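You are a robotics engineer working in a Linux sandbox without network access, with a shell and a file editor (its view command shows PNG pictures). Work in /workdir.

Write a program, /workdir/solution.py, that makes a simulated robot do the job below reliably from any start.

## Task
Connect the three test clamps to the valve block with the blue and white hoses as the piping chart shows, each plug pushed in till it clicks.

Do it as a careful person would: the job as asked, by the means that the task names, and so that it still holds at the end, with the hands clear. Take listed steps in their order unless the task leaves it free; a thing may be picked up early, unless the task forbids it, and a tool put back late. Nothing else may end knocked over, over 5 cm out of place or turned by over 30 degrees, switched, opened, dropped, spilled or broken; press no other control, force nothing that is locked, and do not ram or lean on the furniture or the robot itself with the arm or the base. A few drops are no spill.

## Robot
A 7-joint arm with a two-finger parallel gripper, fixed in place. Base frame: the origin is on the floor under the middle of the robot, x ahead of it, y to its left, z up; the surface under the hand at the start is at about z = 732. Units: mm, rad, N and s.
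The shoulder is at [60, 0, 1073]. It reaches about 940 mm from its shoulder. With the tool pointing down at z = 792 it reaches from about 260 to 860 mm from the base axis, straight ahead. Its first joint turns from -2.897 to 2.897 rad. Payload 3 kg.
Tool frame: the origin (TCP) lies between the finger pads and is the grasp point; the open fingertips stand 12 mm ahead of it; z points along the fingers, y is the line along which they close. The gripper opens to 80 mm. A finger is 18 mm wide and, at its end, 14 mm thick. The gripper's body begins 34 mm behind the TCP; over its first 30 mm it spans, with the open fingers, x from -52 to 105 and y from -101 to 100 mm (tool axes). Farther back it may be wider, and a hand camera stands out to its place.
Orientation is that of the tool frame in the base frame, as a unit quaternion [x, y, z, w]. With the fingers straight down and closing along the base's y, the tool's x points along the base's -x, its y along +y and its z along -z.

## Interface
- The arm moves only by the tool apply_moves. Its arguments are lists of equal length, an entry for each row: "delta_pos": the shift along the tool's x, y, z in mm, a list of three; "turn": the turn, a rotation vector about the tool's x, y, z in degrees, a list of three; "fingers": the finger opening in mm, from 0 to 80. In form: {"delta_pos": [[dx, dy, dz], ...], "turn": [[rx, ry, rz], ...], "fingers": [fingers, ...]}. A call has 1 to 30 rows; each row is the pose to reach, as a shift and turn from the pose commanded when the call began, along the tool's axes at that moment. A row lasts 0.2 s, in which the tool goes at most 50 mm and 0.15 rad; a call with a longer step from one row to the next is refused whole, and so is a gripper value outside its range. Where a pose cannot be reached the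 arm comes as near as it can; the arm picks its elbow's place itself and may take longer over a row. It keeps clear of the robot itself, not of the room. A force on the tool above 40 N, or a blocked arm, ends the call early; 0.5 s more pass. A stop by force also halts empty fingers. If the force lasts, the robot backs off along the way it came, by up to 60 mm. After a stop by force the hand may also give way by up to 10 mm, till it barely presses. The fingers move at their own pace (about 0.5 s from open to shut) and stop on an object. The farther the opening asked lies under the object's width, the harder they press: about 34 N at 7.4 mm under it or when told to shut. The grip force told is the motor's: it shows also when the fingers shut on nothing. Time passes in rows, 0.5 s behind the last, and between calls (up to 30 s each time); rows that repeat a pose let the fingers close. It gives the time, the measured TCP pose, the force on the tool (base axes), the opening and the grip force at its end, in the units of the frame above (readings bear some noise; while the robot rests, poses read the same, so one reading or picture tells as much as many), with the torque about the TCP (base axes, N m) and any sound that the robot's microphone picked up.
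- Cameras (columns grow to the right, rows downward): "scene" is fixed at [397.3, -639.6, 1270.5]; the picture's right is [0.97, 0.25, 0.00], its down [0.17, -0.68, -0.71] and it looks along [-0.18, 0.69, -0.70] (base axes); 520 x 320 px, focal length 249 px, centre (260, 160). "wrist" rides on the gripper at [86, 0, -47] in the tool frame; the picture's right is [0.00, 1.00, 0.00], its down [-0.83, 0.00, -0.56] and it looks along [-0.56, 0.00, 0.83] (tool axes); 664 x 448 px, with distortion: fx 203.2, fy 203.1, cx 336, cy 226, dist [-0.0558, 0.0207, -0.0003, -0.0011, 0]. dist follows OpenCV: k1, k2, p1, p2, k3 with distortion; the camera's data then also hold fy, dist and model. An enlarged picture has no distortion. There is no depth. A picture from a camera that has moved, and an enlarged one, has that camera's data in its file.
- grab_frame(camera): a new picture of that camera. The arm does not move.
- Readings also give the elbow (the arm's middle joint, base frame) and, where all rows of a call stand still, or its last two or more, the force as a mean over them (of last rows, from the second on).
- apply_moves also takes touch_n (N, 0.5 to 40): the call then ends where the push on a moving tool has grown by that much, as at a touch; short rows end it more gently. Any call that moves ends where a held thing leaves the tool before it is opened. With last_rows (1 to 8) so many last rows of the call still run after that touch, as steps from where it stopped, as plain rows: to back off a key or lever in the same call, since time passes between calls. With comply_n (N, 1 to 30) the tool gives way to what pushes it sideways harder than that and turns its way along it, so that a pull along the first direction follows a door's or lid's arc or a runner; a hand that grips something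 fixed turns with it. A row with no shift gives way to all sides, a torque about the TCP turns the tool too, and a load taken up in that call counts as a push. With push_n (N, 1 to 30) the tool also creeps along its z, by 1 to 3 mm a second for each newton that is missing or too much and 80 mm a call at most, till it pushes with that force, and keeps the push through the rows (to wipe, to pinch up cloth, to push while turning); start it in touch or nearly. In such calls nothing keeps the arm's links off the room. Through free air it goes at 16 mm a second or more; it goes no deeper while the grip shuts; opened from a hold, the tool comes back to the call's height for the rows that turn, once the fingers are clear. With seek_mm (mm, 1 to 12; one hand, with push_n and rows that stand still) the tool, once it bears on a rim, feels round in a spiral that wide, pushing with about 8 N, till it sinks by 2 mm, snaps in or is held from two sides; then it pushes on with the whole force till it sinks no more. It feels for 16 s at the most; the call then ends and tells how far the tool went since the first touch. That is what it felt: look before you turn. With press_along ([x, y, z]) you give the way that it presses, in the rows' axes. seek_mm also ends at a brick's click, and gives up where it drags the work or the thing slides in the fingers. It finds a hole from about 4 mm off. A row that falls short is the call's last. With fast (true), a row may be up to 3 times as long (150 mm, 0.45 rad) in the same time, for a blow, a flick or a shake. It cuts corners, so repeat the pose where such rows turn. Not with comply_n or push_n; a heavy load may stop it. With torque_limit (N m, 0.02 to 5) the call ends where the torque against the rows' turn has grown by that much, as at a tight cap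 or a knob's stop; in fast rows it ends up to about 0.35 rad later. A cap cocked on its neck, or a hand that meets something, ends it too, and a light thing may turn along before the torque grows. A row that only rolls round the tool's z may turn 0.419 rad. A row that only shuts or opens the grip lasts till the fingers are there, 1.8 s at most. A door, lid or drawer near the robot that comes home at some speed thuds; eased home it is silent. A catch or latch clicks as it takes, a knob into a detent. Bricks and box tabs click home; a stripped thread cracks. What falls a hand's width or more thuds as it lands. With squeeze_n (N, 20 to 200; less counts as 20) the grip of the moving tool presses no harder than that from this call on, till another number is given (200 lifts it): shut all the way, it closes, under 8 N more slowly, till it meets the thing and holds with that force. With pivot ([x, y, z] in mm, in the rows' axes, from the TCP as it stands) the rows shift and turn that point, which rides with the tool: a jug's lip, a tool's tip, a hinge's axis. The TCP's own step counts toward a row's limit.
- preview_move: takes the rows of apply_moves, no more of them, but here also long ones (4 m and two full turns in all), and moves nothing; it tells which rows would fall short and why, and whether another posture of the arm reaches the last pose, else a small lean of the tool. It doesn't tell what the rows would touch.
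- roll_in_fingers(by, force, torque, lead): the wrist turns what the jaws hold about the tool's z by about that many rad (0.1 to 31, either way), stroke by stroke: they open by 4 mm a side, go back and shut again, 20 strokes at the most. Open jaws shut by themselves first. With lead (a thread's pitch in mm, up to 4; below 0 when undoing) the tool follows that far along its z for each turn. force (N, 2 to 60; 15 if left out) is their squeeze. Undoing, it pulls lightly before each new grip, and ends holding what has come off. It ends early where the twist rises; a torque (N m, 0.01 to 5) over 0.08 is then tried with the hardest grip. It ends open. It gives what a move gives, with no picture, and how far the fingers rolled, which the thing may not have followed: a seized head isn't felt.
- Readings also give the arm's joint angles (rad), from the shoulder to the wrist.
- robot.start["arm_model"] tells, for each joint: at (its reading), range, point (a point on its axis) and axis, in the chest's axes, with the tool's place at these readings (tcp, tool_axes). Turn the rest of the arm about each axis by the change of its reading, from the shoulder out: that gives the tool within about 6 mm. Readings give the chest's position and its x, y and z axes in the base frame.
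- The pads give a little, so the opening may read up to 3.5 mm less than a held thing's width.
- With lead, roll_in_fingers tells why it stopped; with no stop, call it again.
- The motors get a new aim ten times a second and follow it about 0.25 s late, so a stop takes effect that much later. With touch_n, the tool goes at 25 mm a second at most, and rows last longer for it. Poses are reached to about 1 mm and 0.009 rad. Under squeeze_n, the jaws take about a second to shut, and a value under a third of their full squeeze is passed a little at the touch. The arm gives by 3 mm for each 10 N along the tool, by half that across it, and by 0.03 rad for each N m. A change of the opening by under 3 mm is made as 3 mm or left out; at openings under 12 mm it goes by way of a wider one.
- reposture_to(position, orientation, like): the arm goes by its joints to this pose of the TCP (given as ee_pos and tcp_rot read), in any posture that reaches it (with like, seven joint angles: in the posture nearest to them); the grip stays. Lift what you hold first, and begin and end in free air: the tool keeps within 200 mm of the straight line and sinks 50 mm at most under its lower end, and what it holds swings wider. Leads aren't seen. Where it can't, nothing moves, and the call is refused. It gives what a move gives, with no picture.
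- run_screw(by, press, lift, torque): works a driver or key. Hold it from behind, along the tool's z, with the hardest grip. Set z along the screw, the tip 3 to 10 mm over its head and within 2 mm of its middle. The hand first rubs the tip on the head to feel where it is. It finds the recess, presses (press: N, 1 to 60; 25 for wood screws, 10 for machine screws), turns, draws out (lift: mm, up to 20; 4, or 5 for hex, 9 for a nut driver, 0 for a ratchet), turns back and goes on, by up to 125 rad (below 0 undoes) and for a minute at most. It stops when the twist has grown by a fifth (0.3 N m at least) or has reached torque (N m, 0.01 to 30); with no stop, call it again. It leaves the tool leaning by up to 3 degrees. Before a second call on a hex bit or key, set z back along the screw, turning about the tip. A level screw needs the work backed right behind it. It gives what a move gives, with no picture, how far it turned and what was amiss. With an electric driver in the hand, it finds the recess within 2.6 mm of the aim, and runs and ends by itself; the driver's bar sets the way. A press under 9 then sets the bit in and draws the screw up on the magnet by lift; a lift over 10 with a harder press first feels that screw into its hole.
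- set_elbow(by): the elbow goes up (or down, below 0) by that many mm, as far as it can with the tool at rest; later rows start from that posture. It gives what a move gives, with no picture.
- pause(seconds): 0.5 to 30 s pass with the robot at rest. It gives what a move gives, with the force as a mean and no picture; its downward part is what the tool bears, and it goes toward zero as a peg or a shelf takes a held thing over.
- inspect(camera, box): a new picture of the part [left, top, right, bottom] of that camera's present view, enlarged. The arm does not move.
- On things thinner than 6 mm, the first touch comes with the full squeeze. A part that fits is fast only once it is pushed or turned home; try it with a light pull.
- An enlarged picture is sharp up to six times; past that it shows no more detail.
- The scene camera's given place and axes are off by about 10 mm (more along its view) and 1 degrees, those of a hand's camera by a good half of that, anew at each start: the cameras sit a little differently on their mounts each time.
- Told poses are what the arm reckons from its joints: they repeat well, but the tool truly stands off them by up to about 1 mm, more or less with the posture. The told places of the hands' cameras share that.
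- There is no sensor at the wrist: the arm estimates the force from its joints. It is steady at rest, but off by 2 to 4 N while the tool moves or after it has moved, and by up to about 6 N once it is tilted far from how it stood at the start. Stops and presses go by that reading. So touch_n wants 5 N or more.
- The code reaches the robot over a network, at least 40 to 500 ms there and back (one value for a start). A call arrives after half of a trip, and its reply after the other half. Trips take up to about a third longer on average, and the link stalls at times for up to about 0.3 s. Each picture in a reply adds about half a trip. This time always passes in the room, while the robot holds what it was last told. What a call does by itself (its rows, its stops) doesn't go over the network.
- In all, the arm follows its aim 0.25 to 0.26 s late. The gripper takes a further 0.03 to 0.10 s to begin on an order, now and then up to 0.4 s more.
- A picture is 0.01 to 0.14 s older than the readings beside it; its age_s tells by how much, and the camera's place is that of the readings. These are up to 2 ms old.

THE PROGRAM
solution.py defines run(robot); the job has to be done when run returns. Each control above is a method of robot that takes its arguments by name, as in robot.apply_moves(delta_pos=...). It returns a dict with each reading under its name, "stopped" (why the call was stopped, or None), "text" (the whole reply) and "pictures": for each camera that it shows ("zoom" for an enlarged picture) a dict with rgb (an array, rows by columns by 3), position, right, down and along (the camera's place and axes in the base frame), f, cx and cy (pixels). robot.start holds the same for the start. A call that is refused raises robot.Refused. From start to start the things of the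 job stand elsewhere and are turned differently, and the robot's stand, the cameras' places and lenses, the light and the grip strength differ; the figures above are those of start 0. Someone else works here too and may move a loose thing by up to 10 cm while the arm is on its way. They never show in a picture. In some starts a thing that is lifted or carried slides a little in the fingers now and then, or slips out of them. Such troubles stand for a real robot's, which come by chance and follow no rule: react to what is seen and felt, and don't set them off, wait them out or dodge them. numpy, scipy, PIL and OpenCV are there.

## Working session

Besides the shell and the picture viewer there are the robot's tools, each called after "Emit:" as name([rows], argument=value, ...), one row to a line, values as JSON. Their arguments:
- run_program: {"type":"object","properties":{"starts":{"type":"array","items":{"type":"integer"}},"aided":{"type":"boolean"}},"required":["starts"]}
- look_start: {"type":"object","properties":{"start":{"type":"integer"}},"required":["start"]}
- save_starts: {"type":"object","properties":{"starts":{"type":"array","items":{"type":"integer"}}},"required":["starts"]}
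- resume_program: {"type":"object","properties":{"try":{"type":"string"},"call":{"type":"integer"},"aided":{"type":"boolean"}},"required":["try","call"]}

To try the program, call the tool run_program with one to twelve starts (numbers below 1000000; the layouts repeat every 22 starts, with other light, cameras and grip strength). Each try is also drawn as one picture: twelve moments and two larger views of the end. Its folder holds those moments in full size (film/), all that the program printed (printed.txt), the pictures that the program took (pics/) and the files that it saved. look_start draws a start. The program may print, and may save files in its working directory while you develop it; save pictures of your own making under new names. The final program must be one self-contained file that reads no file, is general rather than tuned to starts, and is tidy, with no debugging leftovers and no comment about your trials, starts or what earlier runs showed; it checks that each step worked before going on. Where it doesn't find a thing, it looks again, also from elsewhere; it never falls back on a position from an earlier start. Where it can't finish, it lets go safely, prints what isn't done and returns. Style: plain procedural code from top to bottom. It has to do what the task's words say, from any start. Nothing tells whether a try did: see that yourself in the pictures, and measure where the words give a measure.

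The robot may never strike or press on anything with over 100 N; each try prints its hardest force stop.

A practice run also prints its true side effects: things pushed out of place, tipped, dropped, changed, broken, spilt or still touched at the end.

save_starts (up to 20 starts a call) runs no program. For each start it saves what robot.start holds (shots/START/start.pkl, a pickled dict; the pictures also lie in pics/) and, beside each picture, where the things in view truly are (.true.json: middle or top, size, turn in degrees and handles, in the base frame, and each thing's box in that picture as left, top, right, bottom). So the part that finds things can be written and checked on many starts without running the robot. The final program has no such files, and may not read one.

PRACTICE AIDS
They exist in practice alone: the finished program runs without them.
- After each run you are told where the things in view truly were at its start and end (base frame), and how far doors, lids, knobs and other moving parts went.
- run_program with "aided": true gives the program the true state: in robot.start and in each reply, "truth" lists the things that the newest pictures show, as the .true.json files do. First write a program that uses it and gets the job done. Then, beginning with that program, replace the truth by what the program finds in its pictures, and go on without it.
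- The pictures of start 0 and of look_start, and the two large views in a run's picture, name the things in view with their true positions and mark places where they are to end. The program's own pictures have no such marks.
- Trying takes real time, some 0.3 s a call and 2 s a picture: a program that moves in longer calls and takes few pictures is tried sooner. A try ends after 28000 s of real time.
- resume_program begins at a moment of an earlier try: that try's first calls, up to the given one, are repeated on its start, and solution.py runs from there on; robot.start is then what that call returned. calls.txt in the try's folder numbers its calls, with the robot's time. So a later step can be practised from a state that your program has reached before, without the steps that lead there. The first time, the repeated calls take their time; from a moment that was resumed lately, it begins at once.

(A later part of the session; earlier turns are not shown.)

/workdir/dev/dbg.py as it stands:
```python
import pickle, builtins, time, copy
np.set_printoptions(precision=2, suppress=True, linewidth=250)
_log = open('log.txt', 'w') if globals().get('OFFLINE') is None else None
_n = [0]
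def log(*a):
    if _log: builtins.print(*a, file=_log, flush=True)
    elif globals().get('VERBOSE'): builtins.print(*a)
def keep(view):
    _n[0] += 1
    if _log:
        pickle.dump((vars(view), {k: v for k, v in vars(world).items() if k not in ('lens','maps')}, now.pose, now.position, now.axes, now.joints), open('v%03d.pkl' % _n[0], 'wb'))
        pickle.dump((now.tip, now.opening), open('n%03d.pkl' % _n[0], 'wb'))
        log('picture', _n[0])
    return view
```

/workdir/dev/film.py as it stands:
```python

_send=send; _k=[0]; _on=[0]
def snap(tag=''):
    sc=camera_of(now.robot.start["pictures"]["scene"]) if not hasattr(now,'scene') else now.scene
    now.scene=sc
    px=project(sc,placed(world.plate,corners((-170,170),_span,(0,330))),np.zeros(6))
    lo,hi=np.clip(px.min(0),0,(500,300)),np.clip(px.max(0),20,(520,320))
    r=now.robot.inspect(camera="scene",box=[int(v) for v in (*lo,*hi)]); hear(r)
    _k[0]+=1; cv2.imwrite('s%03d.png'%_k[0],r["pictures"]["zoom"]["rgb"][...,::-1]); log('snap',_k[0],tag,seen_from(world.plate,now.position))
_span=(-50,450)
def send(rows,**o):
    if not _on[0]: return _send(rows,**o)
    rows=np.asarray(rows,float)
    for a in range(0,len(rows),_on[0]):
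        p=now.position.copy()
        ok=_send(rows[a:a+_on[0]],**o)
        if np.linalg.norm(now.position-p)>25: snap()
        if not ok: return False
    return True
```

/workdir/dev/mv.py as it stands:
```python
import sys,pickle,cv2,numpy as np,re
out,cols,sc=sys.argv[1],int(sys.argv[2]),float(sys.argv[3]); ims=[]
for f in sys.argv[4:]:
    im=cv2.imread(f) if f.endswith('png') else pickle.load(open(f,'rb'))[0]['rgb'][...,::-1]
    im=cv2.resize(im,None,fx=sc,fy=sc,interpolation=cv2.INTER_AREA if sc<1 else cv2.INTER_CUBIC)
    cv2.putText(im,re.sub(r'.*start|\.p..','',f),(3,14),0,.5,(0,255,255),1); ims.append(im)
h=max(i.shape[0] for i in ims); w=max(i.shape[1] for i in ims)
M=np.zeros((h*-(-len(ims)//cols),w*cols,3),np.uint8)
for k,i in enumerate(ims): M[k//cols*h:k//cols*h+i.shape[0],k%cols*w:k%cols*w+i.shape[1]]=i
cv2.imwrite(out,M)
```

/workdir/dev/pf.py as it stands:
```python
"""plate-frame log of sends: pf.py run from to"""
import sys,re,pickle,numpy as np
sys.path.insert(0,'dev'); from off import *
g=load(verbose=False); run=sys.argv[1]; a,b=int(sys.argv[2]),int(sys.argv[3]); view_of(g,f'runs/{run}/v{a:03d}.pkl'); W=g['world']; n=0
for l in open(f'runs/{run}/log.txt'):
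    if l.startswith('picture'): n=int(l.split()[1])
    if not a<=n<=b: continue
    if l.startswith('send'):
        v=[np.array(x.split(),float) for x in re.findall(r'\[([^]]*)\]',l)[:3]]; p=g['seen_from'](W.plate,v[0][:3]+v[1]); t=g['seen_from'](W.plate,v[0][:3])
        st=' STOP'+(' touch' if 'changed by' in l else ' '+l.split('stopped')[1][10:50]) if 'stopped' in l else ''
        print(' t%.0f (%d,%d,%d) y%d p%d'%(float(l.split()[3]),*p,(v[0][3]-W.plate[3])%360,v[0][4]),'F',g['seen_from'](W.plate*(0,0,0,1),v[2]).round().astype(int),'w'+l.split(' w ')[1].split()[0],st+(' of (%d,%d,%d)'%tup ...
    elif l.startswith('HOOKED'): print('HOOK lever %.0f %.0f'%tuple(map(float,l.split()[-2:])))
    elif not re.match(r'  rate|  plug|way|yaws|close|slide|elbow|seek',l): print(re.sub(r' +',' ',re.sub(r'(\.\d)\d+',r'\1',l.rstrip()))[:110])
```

Emit:
resume_program(try="034_start121", call=178)

```text
start 121: the program crashed; ended at 450 s after 1 calls; force stops 0; side effects: white line is still touched; blue line is still touched; picture: runs/035_start121/film.png
truly, at the start (base frame, mm): blue test hose middle [286.0, 565.0, 729.0]; blue hose plug middle [338.0, 640.0, 728.0], turned -21.0 degrees; blue hose plug middle [389.0, 537.0, 728.0], turned -80.0 degrees; blue test hose middle [21.0, 599.0, 724.0]; blue test hose middle [664.0, 233.0, 724.0]; blue hose plug middle [672.0, 346.0, 728.0], turned -105.0 degrees; blue hose plug middle [713.0, 335.0, 728.0], turned -105.0 degrees; white test hose middle [144.0, 607.0, 724.0]; white hose plug middle [240.0, 667.0, 728.0], turned -159.0 degrees; white hose plug middle [255.0, 628.0, 728.0], turned -159.0 degrees; white test hose middle [480.0, 127.0, 724.0]; white hose plug middle [534.0, 227.0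, 728.0], turned -129.0 degrees; white hose plug middle [567.0, 200.0, 728.0], turned -129.0 degrees; white test hose middle [628.0, -49.0, 724.0]; white hose plug middle [671.0, 55.0, 728.0], turned -123.0 degrees; white hose plug middle [706.0, 32.0, 728.0], turned -123.0 degrees
truly, at the end (base frame, mm): blue test hose middle [148.0, 359.0, 759.0]; blue hose plug middle [93.0, 445.0, 728.0], turned 65.0 degrees; blue hose plug middle [209.0, 410.0, 794.0], turned 155.0 degrees; blue test hose middle [339.0, 377.0, 874.0]; blue hose plug middle [293.0, 327.0, 794.0], turned -3.0 degrees; blue hose plug middle [317.0, 491.0, 783.0], turned -12.0 degrees; blue test hose middle [664.0, 233.0, 724.0]; blue hose plug middle [672.0, 346.0, 728.0], turned -105.0 degrees; blue hose plug middle [713.0, 335.0, 728.0], turned -105.0 degrees; white test hose middle [357.0, 370.0, 889.0]; white hose plug middle [351.0, 458.0, 783.0], turned -70.0 degrees; white test hose middle [480.0, 127.0, 724.0]; white hose plug middle [534.0, 227.0, 728.0], turned -129.0 degrees; white hose plug middle [567.0, 200.0, 728.0], turned -129.0 degrees; white test hose middle [628.0, -49.0, 724.0]; white hose plug middle [671.0, 55.0, 728.0], turned -123.0 degrees
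Traceback (most recent call last):
  File "solution.py", line 1343, in run
    snap(); take_picture()
    ~~~~^^
  File "solution.py", line 1352, in snap
    sc=camera_of(now.robot.start["pictures"]["scene"]) if not hasattr(now,'scene') else now.scene
                 ~~~~~~~~~~~~~~~~~~~~~~~~~~~^^^^^^^^^
KeyError: 'scene'
```

```bash
cd /workdir; sed -i 's/camera_of(now.robot.start\["pictures"\]\["scene"\])/camera_of(now.robot.grab_frame(camera="scene")["pictures"]["scene"])/' solution.py dev/film.py
```

```text
(no output)
```

Emit:
resume_program(try="034_start121", call=178)

```text
start 121: the program ran to its end; ended at 464 s after 14 calls; force stops 0; side effects: none; picture: runs/036_start121/film.png
truly, at the start (base frame, mm): blue test hose middle [286.0, 565.0, 729.0]; blue hose plug middle [338.0, 640.0, 728.0], turned -21.0 degrees; blue hose plug middle [389.0, 537.0, 728.0], turned -80.0 degrees; blue test hose middle [21.0, 599.0, 724.0]; blue test hose middle [664.0, 233.0, 724.0]; blue hose plug middle [672.0, 346.0, 728.0], turned -105.0 degrees; blue hose plug middle [713.0, 335.0, 728.0], turned -105.0 degrees; white test hose middle [144.0, 607.0, 724.0]; white hose plug middle [240.0, 667.0, 728.0], turned -159.0 degrees; white hose plug middle [255.0, 628.0, 728.0], turned -159.0 degrees; white test hose middle [480.0, 127.0, 724.0]; white hose plug middle [534.0, 227.0, 728.0], turned -129.0 degrees; white hose plug middle [567.0, 200.0, 728.0], turned -129.0 degrees; white test hose middle [628.0, -49.0, 724.0]; white hose plug middle [671.0, 55.0, 728.0], turned -123.0 degrees; white hose plug middle [706.0, 32.0, 728.0], turned -123.0 degrees
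truly, at the end (base frame, mm): blue test hose middle [148.0, 359.0, 759.0]; blue hose plug middle [93.0, 445.0, 728.0], turned 65.0 degrees; blue hose plug middle [209.0, 410.0, 794.0], turned 155.0 degrees; blue test hose middle [362.0, 386.0, 807.0]; blue hose plug middle [293.0, 327.0, 794.0], turned -3.0 degrees; blue hose plug middle [317.0, 492.0, 783.0], turned -12.0 degrees; blue test hose middle [664.0, 233.0, 724.0]; blue hose plug middle [672.0, 346.0, 728.0], turned -105.0 degrees; blue hose plug middle [713.0, 335.0, 728.0], turned -105.0 degrees; white test hose middle [319.0, 392.0, 886.0]; white hose plug middle [351.0, 458.0, 783.0], turned -70.0 degrees; white hose plug middle [327.0, 293.0, 794.0], turned -128.0 degrees; white test hose middle [480.0, 127.0, 724.0]; white hose plug middle [534.0, 227.0, 728.0], turned -129.0 degrees; white hose plug middle [567.0, 200.0, 728.0], turned -129.0 degrees; white test hose middle [628.0, -49.0, 724.0]
```

```bash
cd /workdir; R=$(ls -d runs/036*); python3 dev/pf.py ${R#runs/} 1 1; python3 dev/mv.py v/a.png 3 0.8 $R/s0*.png
```

```text
picture 1
 t453 (-46,80,213) y290 p-60 F [ 1 -4  0] w29.4 
snap 2 [-46.6 80. 214. ]
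 t455 (-46,80,213) y290 p-75 F [ 2 -3  1] w29.4 
snap 3 [-46.3 80.2 213.7 ]
 t457 (-46,80,213) y290 p-90 F [ 4 -3  2] w29.4 
snap 4 [-46.6 80.4 213.8 ]
 t460 (-47,80,273) y290 p-90 F [ 3 -2  0] w29.4 
snap 5 [-47.3 80.4 273.5 ]
 t464 (-47,80,333) y290 p-90 F [ 1 -3  1] w29.4 
snap 6 [-47.5 80.8 333.4 ]
```

View /workdir/v/a.png

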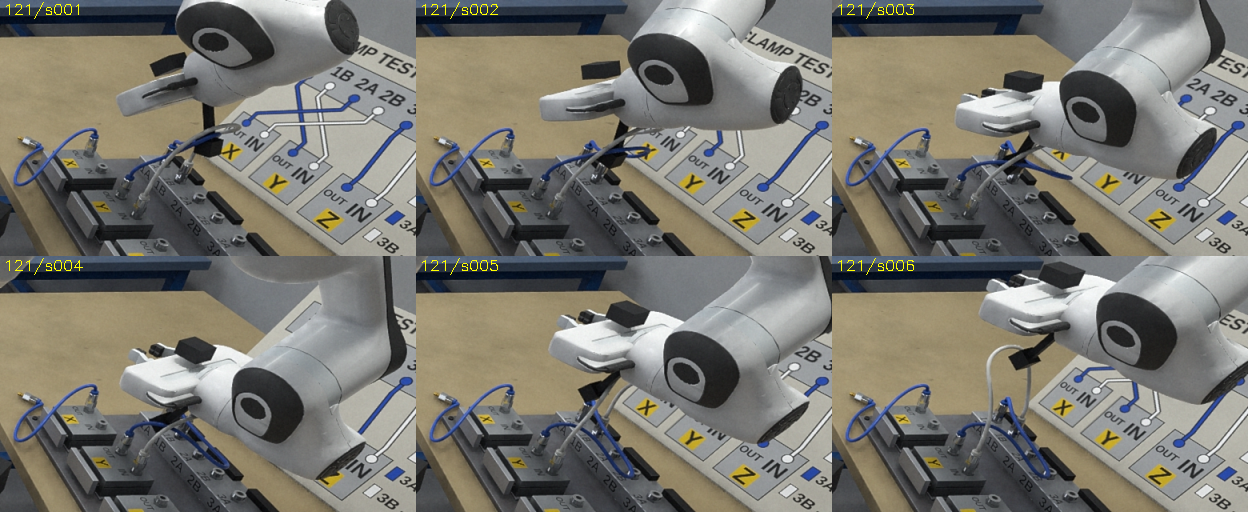

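```bash
cd /workdir; ls; wc -l src/*.py; cat mk.sh; ls dev; ls runs | tail -20
```

```text
__pycache__
dev
mk.sh
pics
runs
shots
solution.py
src
start0
v
  152 src/a_base.py
   81 src/b_cam.py
   99 src/c_plate.py
   32 src/d_chart.py
  118 src/d_hose.py
   36 src/d_tip.py
   95 src/e_arm.py
  145 src/f_plan.py
  560 src/g_job.py
 1318 total
#!/bin/bash
# dev build
cd /workdir; cat src/a_base.py dev/dbg.py $(ls src/*.py | tail -n +2) "$@" > solution.py; python3 -m py_compile solution.py
cal0.pkl
dbg.py
e1.py
e10.py
e11.py
e2.py
e3.py
e4.py
e5.py
e6.py
e7.py
e8.py
e9.py
f.sh
fake.py
film.py
geo1.py
lb.py
lc.py
lg.py
lib0.py
mont.py
mv.py
off.py
pf.py
rect.py
resume.py
s1.py
t1.py
t10.py
t11.py
t12.py
t13.py
t14.py
t15.py
t16.py
t17.py
t18.py
t19.py
t2.py
t20.py
t3.py
t4.py
t5.py
t6.py
t7.py
t8.py
t9.py
030_start7
030_start8
031_start5
031_start8
032_start0
032_start7
033_start0
033_start5
033_start7
033_start8
034_start121
034_start122
034_start123
034_start124
034_start125
034_start126
034_start127
034_start128
035_start121
036_start121
```

```bash
cd /workdir; cat src/a_base.py src/e_arm.py
```

```text
"""Connects three test clamps to a valve block with six hoses, as the piping chart shows.

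Lengths are in mm. A pose is [x, y, z, yaw, pitch, roll] with angles in degrees: with pitch and roll zero the
fingers point down and the hand camera stands out towards the yaw; a positive pitch swings the fingers that way too.
"""
from itertools import combinations
from types import SimpleNamespace

import cv2
import numpy as np
from scipy import ndimage
from scipy.optimize import least_squares, linear_sum_assignment
from scipy.spatial import KDTree
from scipy.spatial.transform import Rotation

UP = np.array([0.0, 0.0, 1.0])
TABLE_GUESS = 725.0

# The test plate in its own frame: x from the clamps to the valve block, y to the left, z above the table.
VALVE_PORTS = {name: np.array([67.0, y, 53.0]) for name, y in
               zip(("1A", "1B", "2A", "2B", "3A", "3B"), (124, 76, 24, -24, -76, -124))}
CLAMP_PORTS = {name: np.array([-67.0, y, 64.0]) for name, y in
               zip(("X OUT", "X IN", "Y OUT", "Y IN", "Z OUT", "Z IN"), (142, 94, 24, -24, -94, -142))}
PORTS = {**VALVE_PORTS, **CLAMP_PORTS}
CLAMP_LABEL, CLAMP_PITCH = (-110.0, 0.0, 51.0), 118.0

# The chart is an A3 sheet that leans back. Places on it are (up the sheet, to the left of its middle).
CHART_SIZE, CHART_SLOPE = (300.0, 420.0), np.radians(60)
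CHART_LABEL, CHART_PITCH = (32.3, 59.4), 97.2
CHART_VALVE_Y, CHART_CLAMP_Y = (162, 122.5, 79.6, 40, -3.2, -42.7), (176.3, 137, 79.4, 40, -18, -57.3)
CHART_LINE = (209.6, 185.0, 113.0, 89.0)    # a line's dot at the valve, its two bends and its dot at the clamp

# A plug, measured back from its tip: the brass nose, the hexagon, the round barrel and the collar end here.
NOSE, HEXAGON, BARREL, COLLAR = 13.0, 25.0, 40.0, 45.0
PLUG_RADIUS, HOSE_LENGTH, NOSE_SHOWN = 8.0, 365.0, 14.2

# A lying plug is taken by its barrel with the hand pitched by TILT, so that a quarter turn sets it upright.
GRIP_BACK, GRIP_ABOVE, TILT = 38.5, 8.3, 47.0
OPEN, WIDE = 29.0, 39.0
# In the tool's axes: the way a held plug points, its side, and the way from it to the hand camera.
PLUG_AXES = Rotation.from_euler("y", -TILT, degrees=True).as_matrix().T * [[1], [1], [-1]]

now = SimpleNamespace()      # the robot, its newest readings and what it was last told
world = SimpleNamespace()    # what has been found out about the scene


class Trouble(Exception):
    """A step did not work out."""


# ---------------------------------------------------------------- geometry

def unit(v):
    v = np.asarray(v, float)
    return v / np.maximum(np.linalg.norm(v, axis=-1, keepdims=True), 1e-9)


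def heading(degrees):
    a = np.radians(degrees)
    return np.stack([np.cos(a), np.sin(a), np.zeros_like(a)], -1)


def azimuth(v):
    return np.degrees(np.arctan2(v[..., 1], v[..., 0]))


def wrap(degrees):
    return (degrees + 180.0) % 360.0 - 180.0


def axes_of(poses):
    angles = np.asarray(poses, float)[..., [3, 5, 4]] + [0, 180, 0]
    turns = Rotation.from_euler("ZXY", angles.reshape(-1, 3), degrees=True)
    return turns.as_matrix().reshape(angles.shape + (3,))


def pose_of(position, axes):
    yaw, roll, pitch = Rotation.from_matrix(axes @ np.diag([1.0, -1.0, -1.0])).as_euler("ZXY", degrees=True)
    return np.r_[position, yaw, -pitch, roll]


def placed(frame, points):
    """Points of a frame (x, y, z, yaw) that stands on the table, in the base frame."""
    return np.asarray(points, float) @ Rotation.from_euler("z", frame[3], degrees=True).as_matrix().T + frame[:3]


def seen_from(frame, points):
    return (np.asarray(points, float) - frame[:3]) @ Rotation.from_euler("z", frame[3], degrees=True).as_matrix()


# ---------------------------------------------------------------- talking to the robot

def hear(reply):
    sounds = str(reply.get("heard") or "")
    if sounds: log("heard", sounds)  #DBG
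    now.heard += sounds
    now.popped |= "pop" in sounds


def note(reply):
    now.reply = reply
    now.position = np.array(reply["ee_pos"], float)
    now.axes = Rotation.from_quat(reply["tcp_rot"]).as_matrix()
    now.joints = np.array(reply["joint angles"], float)
    now.force = np.array(reply.get("mean force", reply["force"]), float)
    now.width = reply["gripper_width"]
    hear(reply)
    if reply["stopped"]:
        now.pose = pose_of(now.position, now.axes)
    return reply


def steps_along(way, step=40.0, turn=8.0):
    """Rows from the first pose of a way through the others, each yaw reached the short way round."""
    rows = []
    for a, b in zip(way, way[1:]):
        change = np.asarray(b, float) - a
        change[3] = wrap(change[3])
        count = int(np.ceil(max(np.linalg.norm(change[:3]) / step, np.linalg.norm(change[3:]) / turn, 1)))
        rows += [a + change * k / count for k in range(1, count + 1)]
    return np.array(rows)


def send(rows, **options):
    """Runs rows of poses; tells whether they ran to their end."""
    rows = np.asarray(rows, float)
    for first in range(0, len(rows), 30):
        part = rows[first:first + 30]
        origin, axes = now.pose[:3], axes_of(now.pose)
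        now.pose = part[-1].copy()
        reply = note(now.robot.apply_moves(
            delta_pos=((part[:, :3] - origin) @ axes).tolist(),
            turn=Rotation.from_matrix(axes.T @ axes_of(part)).as_rotvec(degrees=True).tolist(),
            fingers=[now.opening] * len(part), **options))
        log("send", len(part), "t", reply["clock"], "to", part[-1], "err", now.position - part[-1, :3], "F", now.force, "w", now.width, "q", now.joints, reply["stopped"] or "", reply.get("heard", ""))  #DBG
        if reply["stopped"]:
            return False
    return True


def go(*way, step=40.0, turn=8.0, rest=0, **options):
    rows = steps_along([now.pose, *way], step, turn)
    return send(np.r_[rows, np.repeat(rows[-1:], rest, 0)], **options)


def shifted(pose, by):
    return np.r_[pose[:3] + by, pose[3:]]


def set_fingers(opening):
    now.opening = opening
    return send([now.pose] * 3)


# ---------------------------------------------------------------- the arm and what it must keep clear of

def learn_arm(start):
    model, chest = start["arm_model"], np.array(start["chest position"])
    axes = unit(model["axis"])
    world.arm = SimpleNamespace(
        at=np.array(model["at"]), low=np.array(model["range"])[:, 0], high=np.array(model["range"])[:, 1],
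        points=np.array(model["point"]) + chest, axes=axes, cross=np.array([np.cross(np.eye(3), a) for a in axes]),
        tcp=np.array(model["tcp"]) + chest, tool=Rotation.from_matrix(np.array(model["tool_axes"]).T).as_matrix())


def forward(joints):
    """For many postures: the tool's place and axes, and each joint's place and axis."""
    arm = world.arm
    turn, shift = np.tile(np.eye(3), (len(joints), 1, 1)), np.zeros((len(joints), 3))
    points, axes = [], []
    for j in range(7):
        points.append(turn @ arm.points[j] + shift)
        axes.append(turn @ arm.axes[j])
        angle = (joints[:, j] - arm.at[j])[:, None, None]
        turn = turn @ (np.eye(3) + np.sin(angle) * arm.cross[j] + (1 - np.cos(angle)) * (arm.cross[j] @ arm.cross[j]))
        shift = points[-1] - turn @ arm.points[j]
    return turn @ arm.tcp + shift, turn @ arm.tool, np.stack(points, 1), np.stack(axes, 1)


def track(joints, position, axes, rounds):
    """Follows tool poses by the least joint motion, as the robot does. Also gives the miss, in radians or 300 mm."""
    for _ in range(rounds):
        tcp, tool, points, joint_axes = forward(joints)
        miss = np.c_[(position - tcp) / 300, Rotation.from_matrix(axes @ tool.swapaxes(1, 2)).as_rotvec()]
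        slope = np.concatenate([np.cross(joint_axes, tcp[:, None] - points) / 300, joint_axes], 2)
        change = (slope @ np.linalg.solve(slope.swapaxes(1, 2) @ slope + 1e-3 * np.eye(6), miss[..., None]))[..., 0]
        change *= np.minimum(1, 0.4 / np.abs(change).max(1, keepdims=True).clip(1e-9))
        joints = np.clip(joints + change, world.arm.low, world.arm.high)
    return joints, np.linalg.norm(miss, axis=1)


def hand_points(opening):
    """Points on the outside of the hand, in the tool's axes."""
    across = np.linspace(-101, 101, 15)
    return np.vstack([
        corners((-20, 0, 20), across, (-35,)), corners((-30, 30), across, (-60, -100)),
        corners((-52, -38), (-16, 0, 16), (-47, -65, -82)),
        [(x, y, z) for x, z in ((97, -51), (111, -71), (78, -66), (55, -80)) for y in (-13, 0, 13)],
        corners((-9, 9), np.outer((-1, 1), opening / 2 + np.array([0, 14])).ravel(), (12, -6)),
        corners((-10, 10), (-opening / 2 - 24, opening / 2 + 24), (-28,))])


def plate_boxes():
    boxes = [((-165, -187, 0), (112, 187, 10)), ((39, -154, 0), (100, 154, 40)), ((87, -140, 0), (101, 140, 53))]
    boxes += [((-156, y - 44, 0), (-45, y + 44, 51)) for y in (-CLAMP_PITCH, 0, CLAMP_PITCH)]
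    boxes += [(port * (1, 1, 0) - (9, 9, 0), port + (9, 9, 33 * (name in world.plugged))) for name, port in PORTS.items()]
    return np.array(boxes, float)


def room_at(points):
    """How far points are from the test plate and from the chart."""
    boxes, local = plate_boxes().astype(np.float32), seen_from(world.plate, points).astype(np.float32)
    room = np.full(local.shape[:-1], np.inf, np.float32)
    for low, high in boxes:
        beyond = np.maximum(low - local, local - high)
        room = np.minimum(room, np.linalg.norm(np.maximum(beyond, 0), axis=-1) + np.minimum(beyond.max(-1), 0))
    x, y, z = np.moveaxis(seen_from(world.chart, points), -1, 0)
    over_face, top = z * np.cos(CHART_SLOPE) - x * np.sin(CHART_SLOPE), on_chart(CHART_SIZE[0], 0.0)
    return np.minimum(room, np.max([over_face, np.abs(y) - CHART_SIZE[1] / 2, z - top[2], x - top[0] - 60], 0) - 5)


def hand_room(poses, opening):
    """For many poses: how far the hand and the wrist's lower end stay from the test plate and the chart."""
    poses = np.asarray(poses, float)
    axes = axes_of(poses).swapaxes(1, 2)
    hand = poses[:, None, :3] + hand_points(opening) @ axes
    wrist = poses[:, None, :3] + corners((0,), (0,), (-135, -165, -195, -225)) @ axes
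    return np.minimum(room_at(hand).min(1), room_at(wrist).min(1) - 50)


def arm_room(joints):
    points = forward(joints)[2]
    links = points[:, None, 4] + np.linspace(0, 1, 6)[:, None] * (points[:, 3] - points[:, 4])[:, None]
    return np.minimum(room_at(links), links[..., 2] - world.plate[2]).min(1) - 70


def rehearse(ways, joints):
    """Plays ways through on the arm model: the postures along each, and its worst miss."""
    rows = [steps_along(way, 45.0, 9.0) for way in ways]
    length = max(len(r) for r in rows)
    rows = np.array([np.r_[r, np.repeat(r[-1:], length - len(r), 0)] for r in rows])
    axes, postures, worst = axes_of(rows), [np.broadcast_to(joints, (len(ways), 7))], 0
    for k in range(length):
        posture, miss = track(postures[-1], rows[:, k, :3], axes[:, k], 3)
        postures.append(posture)
        worst = np.maximum(worst, miss)
    return rows, np.stack(postures, 1), worst
```

```bash
cd /workdir; cat src/f_plan.py
```

```text
# ---------------------------------------------------------------- choosing ways

def swings(start, *places, end):
    """Ways from a pose by some places to another: turning round either side, with yaw and pitch early or late."""
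    path = np.array([start[:3], *places, end[:3]])
    marks = np.cumsum(np.r_[0, np.linalg.norm(np.diff(path, axis=0), axis=1) + 1])
    shares = np.union1d(marks / marks[-1], np.linspace(0, 1, 7))
    track_of_tcp = [np.interp(shares, marks / marks[-1], column) for column in path.T]
    short = wrap(end[3] - start[3])
    return [list(np.column_stack(track_of_tcp + [start[3] + np.interp(shares, turning, (0, swing)),
                                                 np.interp(shares, tilting, (start[4], end[4])), start[5] * (1 - shares)]))
            for swing in (short, short - np.copysign(360, short)) if abs(swing) < 330
            for turning in ((0, 1), (0, 1 / 2), (1 / 3, 1))
            for tilting in ((0, 1), (0, 1 / 3), (1 / 3, 2 / 3), (2 / 3, 1))]


def best_way(ways, opening, extra=0.0):
    """The way that the arm follows most easily and clear of everything, or None."""
    if not ways:
        return None
    rows, postures, miss = rehearse([[now.pose, *way] for way in ways], now.joints)
    margin = np.minimum(postures - world.arm.low, world.arm.high - postures).min(2)
    steps = np.abs(np.diff(postures, axis=1)).max(2)
    costs = extra + steps.sum(1) + 20 * ramp(steps.max(1), 0.4, 1.0) + 8 * ramp(margin[:, -1], 0.3, 0) + 4 * ramp(margin.min(1), 0.2, 0)
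    costs += 10 * ramp(np.abs(postures[..., 2]).max(1), 0.8, 1.6)
    for k in np.argsort(costs):
        if miss[k] > 0.025 or postures[k, :, 3].min() < min(0.55, now.joints[3] - 0.05):
            continue
        room = hand_room(rows[k], opening)
        if room[2:].min() > min(2.0, room[0] - 1) and room[-1] > 2 and arm_room(postures[k]).min() > 0:
            log("way", k, "of", len(ways), "cost %.1f" % costs[k], "step %.2f" % steps[k].max(), "margin %.2f" % margin[k].min(), "ends", postures[k, -1])  #DBG
            return ways[k]
    log("no way", "miss", miss.min(), [(round(hand_room(rows[k], opening).min()), round(arm_room(postures[k]).min()), postures[k, :, 3].min().round(2)) for k in np.flatnonzero(miss < 0.025)[:5]])  #DBG
    return None


def over(place, height):
    return np.r_[place[:2], world.plate[2] + height]


def in_reach(place):
    """A place to pass through, drawn in towards the robot where the arm would be stretched."""
    limit = np.interp(place[2] - world.plate[2], (150, 280, 450, 600), (800, 740, 670, 560))
    return np.r_[place[:2] * min(1.0, limit / np.linalg.norm(place[:2])), place[2]]


def ways_to(pose, height=270.0):
    """Ways that rise, swing over at a height above the table and sink to a pose."""
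    start, end = (np.r_[p[:2], max(p[2], world.plate[2] + min(height, 110.0)), p[3:]] for p in (now.pose, pose))
    tops = [p[:3] if p[2] > world.plate[2] + height - 5 else in_reach(over(p, height)) for p in (start, end)]
    return [way + [pose] for way in swings(start, *tops, end=end)]


def look_down_from(x, y, height):
    """Brings the camera over a spot of the plate's frame, or as near to that as the arm reaches, with the elbow up."""
    spot = placed(world.plate, (x, y, height))
    back = max(0.0, np.linalg.norm(spot[:2]) - 600)
    pose = viewing_pose(spot - back * heading(azimuth(spot)), world.plate[3] + 180, 22 - back / 8)
    way = best_way(ways_to(pose), now.opening)
    if way and not go(*way, rest=1):
        raise Trouble("the hand was held up on its way")
    if not way or abs(now.joints[2]) > 0.45:
        upright = np.r_[np.radians(azimuth(pose)), 0.3, 0, 1.5, 0, 1.5, np.radians(azimuth(pose) - world.plate[3])]
        note(now.robot.reposture_to(position=pose[:3].tolist(), orientation=Rotation.from_matrix(axes_of(pose)).as_quat().tolist(),
                                    like=track(upright[None], pose[:3], axes_of(pose), 12)[0][0].tolist()))
        now.pose = pose_of(now.position, now.axes)
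        log("elbow", now.reply["clock"], now.joints, now.position - pose[:3], now.reply["stopped"])  #DBG


def rise(height, *way):
    """Lifts the hand out from among the hoses. Where one has caught on it, slackens it and draws the hand from under it."""
    way, ahead = [now.pose, *way], False
    for _ in range(8):
        if way[-1][2] < world.plate[2] + height:
            way.append(np.r_[over(way[-1], height), way[-1][3:]])
        if go(*way, step=10.0, turn=4.0, touch_n=11):
            return
        taut = np.r_[note(now.robot.pause(seconds=0.5))["force"], now.reply["ft_torque"]]
        go(shifted(now.pose, 15 * unit(taut[:3])), rest=2)
        pull, twist = np.split(taut - np.r_[now.force, now.reply["ft_torque"]], 2)
        lever = 1000 * np.cross(pull, twist) / (pull @ pull)
        lever = (lever - pull * lever[2] / min(pull[2], -1.0)) * (1, 1, 0)
        back, side = heading(now.pose[3]), heading(now.pose[3] + 90)
        log("HOOKED", taut, pull, twist, lever @ back, lever @ side)  #DBG
        if np.linalg.norm(pull) < 2.5:
            way = [now.pose]
        elif pull[2] > -0.4 * np.linalg.norm(pull):
            way = [shifted(now.pose, 25 * unit(pull) + 15 * UP)]
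        elif abs(lever @ side) > max(70, lever @ back):
            way = [shifted(now.pose, -70 * unit(lever) + 10 * UP)]
        elif not ahead and (lever @ back > 50 or now.pose[4] > -5):
            way, ahead = [shifted(now.pose, -70 * back + 15 * UP)], True
        else:
            way, ahead = [np.r_[now.pose[:3] + 15 * back, now.pose[3], 5, 0], np.r_[now.pose[:3] + 45 * back + 20 * UP, now.pose[3], 15, 0]], False
    raise Trouble("the hand is caught in a hose")


def grip_pose(plug, skew=0.0):
    return np.r_[back_from_tip(plug, GRIP_BACK + abs(skew) / 20) + GRIP_ABOVE * UP, plug.yaw + skew, TILT, 0.0]


def before(pose, height):
    """The pose from which the camera sees the plug that a grip pose would take."""
    return shifted(pose, height * UP - 20 * heading(pose[3]))


def plugging_pose(port, yaw, depth, rock=0.0):
    """The pose in which the held plug stands upright, or rocked by some degrees, with its tip at a depth in a port."""
    pose = np.array([0, 0, 0, yaw, TILT - 90.0 - now.lean + rock, 0])
    pose[:3] = placed(world.plate, PORTS[port]) - depth * UP - axes_of(pose) @ now.tip
    return pose


def roomy_yaws(port):
    """Yaws at which the hand has room at a port, with its camera clear of finished hoses; each with a cost."""
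    sides = np.arange(160.0, 346.0, 5.0)
    poses = np.array([plugging_pose(port, world.plate[3] + side, NOSE + 1) for side in sides])
    room = hand_room(poses, OPEN)
    hoses = [np.linspace(PORTS[a], PORTS[b], 12) for a, b, _ in world.lines if {a, b} <= world.plugged]
    camera = seen_from(world.plate, poses[:, :3] + 85 * heading(poses[:, 3]))
    gaps = KDTree(np.vstack(hoses + [np.full((1, 3), 1e3)])[:, :2]).query(camera[:, :2])[0]
    costs = 8 * ramp(room, 8, 2) + 5 * ramp(gaps, 80, 25) + np.abs(sides - 255) / 30
    costs += 2 * ramp(hand_room(poses - (0, 0, 0, 0, 6, 0), OPEN), 3, -2)
    chosen = []
    for k in np.argsort(costs):
        if room[k] > 2 and all(abs(sides[k] - sides[other]) > 12 for other in chosen):
            chosen.append(k)
    log("yaws", np.array([(sides[k], room[k], costs[k]) for k in chosen]).round(1).tolist())  #DBG
    return [(world.plate[3] + sides[k], costs[k]) for k in chosen]


def tethered_ways(anchor, end):
    """Ways for a held plug whose hose hangs from a port, with a cost for how far each winds the hose round the hand."""
    port = placed(world.plate, PORTS[anchor])
    first, last = (port + min(170, np.linalg.norm(out)) * unit(out) for out in ((p[:3] - port) * (1, 1, 0) for p in (now.pose, end)))
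    ways, costs = [], []
    for places in ([first, last], *([first, port + 75 * heading(world.plate[3] + side), last] for side in (0, 180))):
        for way in swings(now.pose, *(over(place, 250.0) for place in places), end=end):
            rows = steps_along([now.pose, *way], 20.0, 20.0)
            winding = np.unwrap(wrap(azimuth(port - rows[:, :3]) - rows[:, 3] - 180), period=360)
            ways.append(way)
            costs.append(20 * ramp(np.abs(winding).max(), 95, 260) + 4 * ramp(abs(winding[-1]), 100, 160))
    return ways, np.array(costs)
```

```bash
cd /workdir; sed -n 1,290p src/g_job.py
```

```text
# ---------------------------------------------------------------- looking round

def begin(robot):
    now.robot, now.opening, now.heard, now.popped, now.tip, now.lean = robot, OPEN, "", False, None, 0.0
    note(robot.start)
    now.pose = pose_of(now.position, now.axes)
    lens = camera_of(robot.start["pictures"]["wrist"])
    lens.told_place, lens.told_axes = (lens.told_place - now.position) @ now.axes, now.axes.T @ lens.told_axes
    world.lens, world.mount, world.maps = lens, np.zeros(6), {}
    world.plugged, world.shunned, world.loose, world.lines = set(), [], [], []
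    learn_arm(robot.start)


def view_from(place, yaw, pitch):
    return viewing_pose(placed(world.plate, place), world.plate[3] + yaw, pitch)


def find_plate():
    for side in (25.0, 0.0, 50.0, -25.0, 75.0, -50.0):
        go(viewing_pose(440 * heading(side) + 1200 * UP, side + 180, 22), rest=1)
        world.plate = frame_from_labels(take_picture(), TABLE_GUESS, CLAMP_LABEL, CLAMP_PITCH)
        if world.plate is None:
            continue
        sightings = []
        for stand in (((30, 0, 360), 180, 50), ((-20, -90, 330), 260, 15), ((-120, 0, 330), 180, 8), ((-20, 90, 330), 100, 15)):
            go(view_from(*stand), rest=2)
            view = take_picture(placed(world.plate, corners((-90, 90), (-160, 160), (55,))))
            found = ports_in(view, 16)
            if len(found) > 3:
                sightings.append((view, found))
                misfit = adjust(sightings)
        if len(sightings) > 2 and misfit < 1.0:
            return
    raise Trouble("the test plate was not found")


def read_chart():
    for stand in (((-20, 0, 380), 180, -25), ((0, 80, 420), 180, -15), ((0, -80, 420), 180, -15)):
        go(view_from(*stand), rest=2)
        view = take_picture(placed(world.plate, np.r_[corners((120,), (-300, 300), (0,)), corners((400,), (-330, 330), (270,))]))
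        world.chart = frame_from_labels(view, world.plate[2], on_chart(*CHART_LABEL), CHART_PITCH)
        lines = None if world.chart is None else lines_on_chart(view)
        if lines:
            return lines
    raise Trouble("the chart could not be read")


def survey(side, attempt):
    """Maps the table on one side of the plate (1 is left) and finds the plugs on it with their hoses."""
    x, y = ((30, 270), (90, 330), (-30, 200))[attempt % 3]
    look_down_from(x, side * y, 480)
    view = take_picture(placed(world.plate, corners((-220, 340), (side * 50, side * 660), (0,))))
    warmth = np.log((view.rgb[..., 0] + 6.0) / (view.rgb[..., 2] + 6.0))
    world.table_warmth = np.median(warmth[(warmth > 0.2) & (warmth < 0.9)])
    maps = world.maps[side] = colour_maps(view, placed(world.plate, (60, side * 350, PLUG_RADIUS)), (820, 820), 1.0)
    plugs = [plug for plug in plugs_in(maps) if room_at(back_from_tip(plug, HEXAGON) + 20 * UP) > 15]
    for plug in plugs:
        plug.line, plug.mate = trace_hose(maps, plug, plugs)
    maps.side, maps.plugs = side, [plug for plug in plugs if len(plug.line) > 12]
    for plug in maps.plugs:
        plug.covered = first_cover(maps, plug)
    for p in maps.plugs: log("  plug", p.colour, seen_from(world.plate, p.tip), "yaw %.0f score %.1f len %d" % (wrap(p.yaw - world.plate[3]), p.score, 5 * len(p.line)), p.mate is not None, p.covered)  #DBG
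    return maps


def side_of(place):
    return 1 if seen_from(world.plate, place)[1] > 0 else -1


# ---------------------------------------------------------------- taking a plug

def clutter(maps, poses, opening, plug=None):
    """For many poses: the share of the fingertips that has something under it, plus 1 where the hand meets another plug."""
    poses = np.asarray(poses, float)
    across = np.outer((-1, 1), opening / 2 + np.array([-3, 2, 8, 14])).ravel()
    tips = np.r_[corners((-9, -4, 2, 9), across, (12,)), corners((-9,), across, (4,))]
    hand = poses[:, None, :3] + np.r_[tips, hand_points(opening)] @ axes_of(poses).swapaxes(1, 2)
    others = [back_from_tip(other, np.arange(5.0, COLLAR, 5.0)) for other in maps.plugs if other is not plug]
    gaps = KDTree(np.vstack(others + [np.zeros((1, 3))])).query(hand)[0].min(1)
    return value_at(maps, "thing", hand[:, :len(tips)]).mean(1) + ramp(gaps, 15, 9)


def failures_at(place):
    return sum(np.linalg.norm((place - spot)[:2]) < 15 for spot in world.shunned)


def choose_grip(maps, plugs):
    """The plug that is easiest to take, how askew to take it, and the way to just before it; or None."""
    rated = []
    for plug in plugs:
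        for skew in (0, -14, 14, -28, 28):
            pose, opening = grip_pose(plug, skew), OPEN + abs(skew) / 2.5
            room = hand_room([pose, shifted(pose, 25 * UP)], opening).min()
            crowd = clutter(maps, [pose], opening, plug)[0]
            log("  rate", seen_from(world.plate, plug.tip), skew, "room %.1f clutter %.2f" % (room, crowd), failures_at(plug.tip))  #DBG
            if room > 5 and crowd < 0.5 and failures_at(plug.tip) < 2:
                doubts = (plug.mate is None) + ramp(room, 15, 5) + 3 * ramp(plug.covered, 600, 0) + abs(skew) / 15
                doubts += 2 * failures_at(plug.tip)
                rated.append((10 * crowd + doubts - plug.score / 2, plug, skew))
    for _, plug, skew in sorted(rated, key=lambda entry: entry[0])[:6]:
        pose = grip_pose(plug, skew)
        way = best_way([way + [pose] for way in ways_to(before(pose, 55.0))], OPEN)
        if way:
            return plug, skew, way[:-1]
    return None


def look_closely(plug):
    """The plug as a picture from near by shows it, or None if it is not there."""
    middle = back_from_tip(plug, 28.0)
    maps = colour_maps(take_picture(middle + corners((-55, 55), (-55, 55), (0,))), middle, (130, 130), 3.0)
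    alike = [p for p in plugs_in(maps) if p.colour == plug.colour and abs(wrap(p.yaw - plug.yaw)) < 40]
    gaps = [np.linalg.norm(back_from_tip(p, 28.0) - middle) for p in alike]
    if min(gaps, default=99) > 25:
        return None
    found = alike[np.argmin(gaps)]
    log("close", found.tip - plug.tip, found.yaw - plug.yaw, found.score)  #DBG
    return fit_plug(maps, found.tip, found.yaw, ((0.6, 2.0), (0.2, 0.7)))


def take_plug(plug, skew, way):
    """Takes a plug by its barrel. The hand may push its hose and so move it, hence the repeated looks."""
    now.opening = OPEN + abs(skew) / 2.5
    world.shunned.append(plug.tip)
    if not go(*way, rest=1):
        raise Trouble("the hand met something on its way to a plug")
    for _ in range(3):
        seen, plug = plug, look_closely(plug)
        if plug is None or hand_room([grip_pose(plug, skew)], now.opening)[0] < 0:
            raise Trouble("the plug is not where it was seen")
        pose = grip_pose(plug, skew)
        if np.linalg.norm(pose[:3] - grip_pose(seen, skew)[:3]) < 5 and abs(wrap(plug.yaw - seen.yaw)) < 10:
            break
        go(before(pose, 35.0), rest=1)
    go(shifted(pose, 20 * UP))
    go(pose, step=7.0, touch_n=12)
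    if now.position[2] > pose[2] + 9:
        raise Trouble("the fingers met something beside the plug")
    slide = (grip_pose(look_closely(plug) or plug, skew)[:3] - now.position) @ heading(plug.yaw)
    log("slide %.1f" % slide)  #DBG
    if 2 < abs(slide) < 15:
        go(shifted(now.pose, slide * heading(plug.yaw)), step=5.0, rest=1)
    set_fingers(0.0)
    if now.width < 12:
        raise Trouble("the fingers did not close on a plug")
    high = now.position[2] - pose[2]
    now.tip = np.array([GRIP_BACK, 0, -GRIP_ABOVE - high]) @ PLUG_AXES
    log("took high %.1f width %.1f" % (high, now.width))  #DBG
    if not go(shifted(now.pose, 55 * UP), step=20.0):
        raise Trouble("the plug slipped out")
    if high > 4.5 or now.width > 18.5 or not plug_sits_well(False):
        raise Trouble("the plug was taken badly")


def plug_sits_well(upright):
    """Measures where the held plug's tip is and how the plug leans; tells whether it can be plugged in like that."""
    view = take_picture(now.position + (now.tip + corners((-22, 18), (-24, 24), (-22, 18))) @ now.axes.T)
    tip, clearness = tip_in(view, now.tip)
    lean = lean_in(view, tip)
    lean = 0.0 if lean is None else lean + (0 if upright else 6)
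    out, aside, nearer = PLUG_AXES @ tip
    log("held %.1f %.1f %.1f (%.1f) lean %.1f clear %.2f width %.1f" % (out, aside, nearer, PLUG_AXES[2] @ now.tip, lean, clearness, now.width))  #DBG
    if clearness < 0.4 or not -7 < out - GRIP_BACK < (9 if upright else 5) or not -18 < lean < (16 if upright else 11):
        return False
    change = nearer - (0 if upright else 5) - PLUG_AXES[2] @ now.tip
    change -= np.clip(change * (0.45 if upright else 0.6), -2.5, 2.5)    # the camera judges distance only roughly
    now.tip = np.array([out, aside, PLUG_AXES[2] @ now.tip + change]) @ PLUG_AXES
    now.lean = np.sign(lean) * max(abs(lean) - 2, 0)
    return True


def clear_spot(near, anchor):
    """A grip pose near a place, where a plug would lie on bare table with room for the hand, within its hose's reach."""
    maps = world.maps[side_of(near if anchor is None else placed(world.plate, PORTS[anchor]))]
    maps.taken = np.maximum(maps.thing, ~maps.shown)
    maps.busy = cv2.blur(maps.taken, (70, 70))
    spots = placed(world.plate, corners(np.arange(-130, 191, 10), maps.side * np.arange(260, 521, 10), (PLUG_RADIUS + GRIP_ABOVE,)))
    out = spots if anchor is None else spots - placed(world.plate, PORTS[anchor])
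    poses = np.column_stack([spots, azimuth(out), np.tile((TILT, 0), (len(spots), 1))])
    along, across, _ = corners(np.arange(-20, 46, 5), np.arange(-12, 13, 4), (0,)).T[..., None]
    beds = spots[:, None] + along * heading(poses[:, 3])[:, None] + across * heading(poses[:, 3] + 90)[:, None]
    costs = 15 * value_at(maps, "taken", beds).mean(1) + 8 * clutter(maps, poses, OPEN) + 6 * value_at(maps, "busy", spots)
    costs += np.linalg.norm(spots - near, axis=1) / 500 + 3 * ramp(hand_room(poses, OPEN), 30, 5)
    costs += 2 * np.array([failures_at(spot + GRIP_BACK * heading(yaw)) for spot, yaw in zip(spots, poses[:, 3])])
    costs += 3 * ramp(np.linalg.norm(spots[:, :2], axis=1), 760, 880)
    if anchor is None:
        costs += 3 * ramp(room_at(spots - 200 * heading(poses[:, 3])), 70, 0) + 3 * ramp(seen_from(world.plate, spots)[:, 0], 30, -60)
    else:
        costs += 8 * ramp(np.abs(np.linalg.norm(out[:, :2], axis=1) - 280), 35, 80)
    log("spot", seen_from(world.plate, spots[costs.argmin()]), costs.min())  #DBG
    return poses[costs.argmin()]


def laying_out(pose, yaw):
    """Poses that lower a hanging hose to the table along a yaw, so that it lies open, and end just over a pose."""
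    return [np.r_[in_reach(pose[:3] + height * UP - back * heading(yaw)), pose[3:]] for back, height in ((170, 360), (150, 220), (0, 20))]


def move_aside(maps, plugs, anchor, high):
    """Pinches a hose from above whose plugs cannot be taken as they lie, and sets it down where there is room, if it can."""
    poses, costs, plug_yaws = [], [], []
    for plug in plugs:
        line = np.r_[back_from_tip(plug, np.array([27.0, 32.0, 37.0])), plug.line]
        for k in [1, *range(6, len(line) - 4 if anchor is None else 7, 3)]:
            along = azimuth(line[k - 1] - line[k + 1])
            skews, backwards = np.array([0, -20, 20, -40, 40] * 2), np.repeat((0, 1), 5)
            pinches = [np.r_[over(line[k], 16.0 if k == 1 else 11.0), yaw, 0, 0] for yaw in along + skews + 180 * backwards]
            costs += list(6 * clutter(maps, pinches, WIDE, plug) + (k > 1) + k / 20 + np.abs(skews) / 30
                          + 3 * failures_at(line[k]) + 2 * backwards * (anchor is not None))
            poses, plug_yaws = poses + pinches, plug_yaws + [along] * len(pinches)
    costs += 20 * ramp(hand_room(poses, WIDE), 5, 2)
    spot = clear_spot(placed(world.plate, (40, maps.side * 350, 0)), anchor)
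    for k in np.argsort(costs)[:10]:
        pinch, lift = poses[k], (70 if anchor is None else 35) * UP
        goal = np.r_[spot[:2], pinch[2] + 4, pinch[3] + wrap(spot[3] - plug_yaws[k]), 0, 0]
        carry = [shifted(pinch, lift), shifted(goal, lift), shifted(goal, 20 * UP)]
        if high:
            carry = [np.r_[in_reach(over(pinch, 360.0)), pinch[3:]], *laying_out(goal, spot[3])]
        way = best_way([way + [pinch, *carry] for way in ways_to(shifted(pinch, 25 * UP))], WIDE)
        if way:
            break
    else:
        return False
    log("aside", seen_from(world.plate, pinch[:3]), pinch[3] - world.plate[3], costs[k], "to", seen_from(world.plate, goal[:3]), high)  #DBG
    world.shunned.append(pinch[:3])
    now.opening = WIDE
    if not go(*way[:-len(carry) - 1], rest=1):
        raise Trouble("the hand met something on its way to a hose")
    if not go(pinch, step=7.0, touch_n=7) or now.position[2] < world.plate[2] + 13.5:
        go(np.r_[now.pose[:2], now.position[2] + 1.5, now.pose[3:]])
    set_fingers(0.0)
    if now.width < 2:
        raise Trouble("the fingers did not close on a hose")
    if not go(*carry, step=25.0, rest=1, **({} if anchor is None else {"touch_n": 16})):
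        if anchor is None or room_at(over(now.position, 20.0)) < 40:
            raise Trouble("the hose could not be moved aside")
        goal = np.r_[now.pose[:2] + 15 * unit(pinch[:2] - now.pose[:2]), goal[2], now.pose[3:]]
    go(goal, step=7.0, touch_n=7)
    world.laid = goal[:3] + GRIP_BACK * heading(spot[3])
    set_fingers(OPEN)
    return go(shifted(now.pose, 60 * UP))


def unplug(port):
    """Takes a plug out of its port again, so that its hose can be laid out anew."""
    now.tip, now.lean, now.opening = np.array([GRIP_BACK, 0, -GRIP_ABOVE]) @ PLUG_AXES, 0.0, OPEN
    ways, costs = [], []
    for yaw, cost in roomy_yaws(port):
        pose = plugging_pose(port, yaw, NOSE)
        found = [way + [pose] for way in ways_to(shifted(pose, -75 * axes_of(pose)[:, 2]))]
        ways, costs = ways + found, costs + [cost + 3 * failures_at(pose[:3] + 100 * heading(yaw))] * len(found)
    way = best_way(ways, OPEN, np.array(costs))
    tip, now.tip = now.tip, None
    if not way:
        raise Trouble("there is no way to the plug in port " + port)
    log("unplug", port, way[-1][3] - world.plate[3])  #DBG
    world.shunned.append(way[-1][:3] + 100 * heading(way[-1][3]))
    if not (go(*way[:-1], rest=1) and go(way[-1], step=10.0, touch_n=14) and set_fingers(0.0) and 12 < now.width < 18.5):
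        raise Trouble("the plug in port " + port + " could not be gripped")
    take_picture()  #DBG
    now.tip = tip
    world.plugged.discard(port)
    if not go(shifted(now.pose, 30 * UP), step=3.0) or not go(np.r_[in_reach(over(now.pose, 400.0)), now.pose[3:]], step=10.0, touch_n=15):
        now.popped = True
        raise Trouble("the hose in port " + port + " could not be lifted out")
    now.popped = False
    if not plug_sits_well(True):
        raise Trouble("the plug does not sit well in the fingers")


def free_end(maps, colour, anchor):
    """The free plug of the hose that hangs from the anchor port, in a list, or nothing where that is in doubt."""
    def doubt(plug):
        lay_there = any(np.linalg.norm(plug.tip - old.tip) < 25 and abs(wrap(plug.yaw - old.yaw)) < 35 for old in world.loose)
        paired = plug.mate is not None and plug.mate.mate is plug
        return 2 * lay_there + 1.5 * paired + min(np.linalg.norm((plug.tip - world.laid)[:2]) / 100, 1.2)

    port = placed(world.plate, PORTS[anchor])
    plugs = sorted((p for p in maps.plugs if p.colour == colour and np.linalg.norm(p.tip - port) < HOSE_LENGTH + COLLAR), key=doubt)
    doubts = [doubt(plug) for plug in plugs] + [9, 9]
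    log("doubts", np.array(doubts[:-2]))  #DBG
    return plugs[:1] if doubts[0] < min(2, doubts[1] - 0.6) else []


def take_free_end(colour, anchor):
    """Takes the free plug of the hose that hangs from the anchor port; tells whether it lay so that it could be taken."""
    for attempt in range(4):
        maps = survey(side_of(placed(world.plate, PORTS[anchor])), attempt)
```

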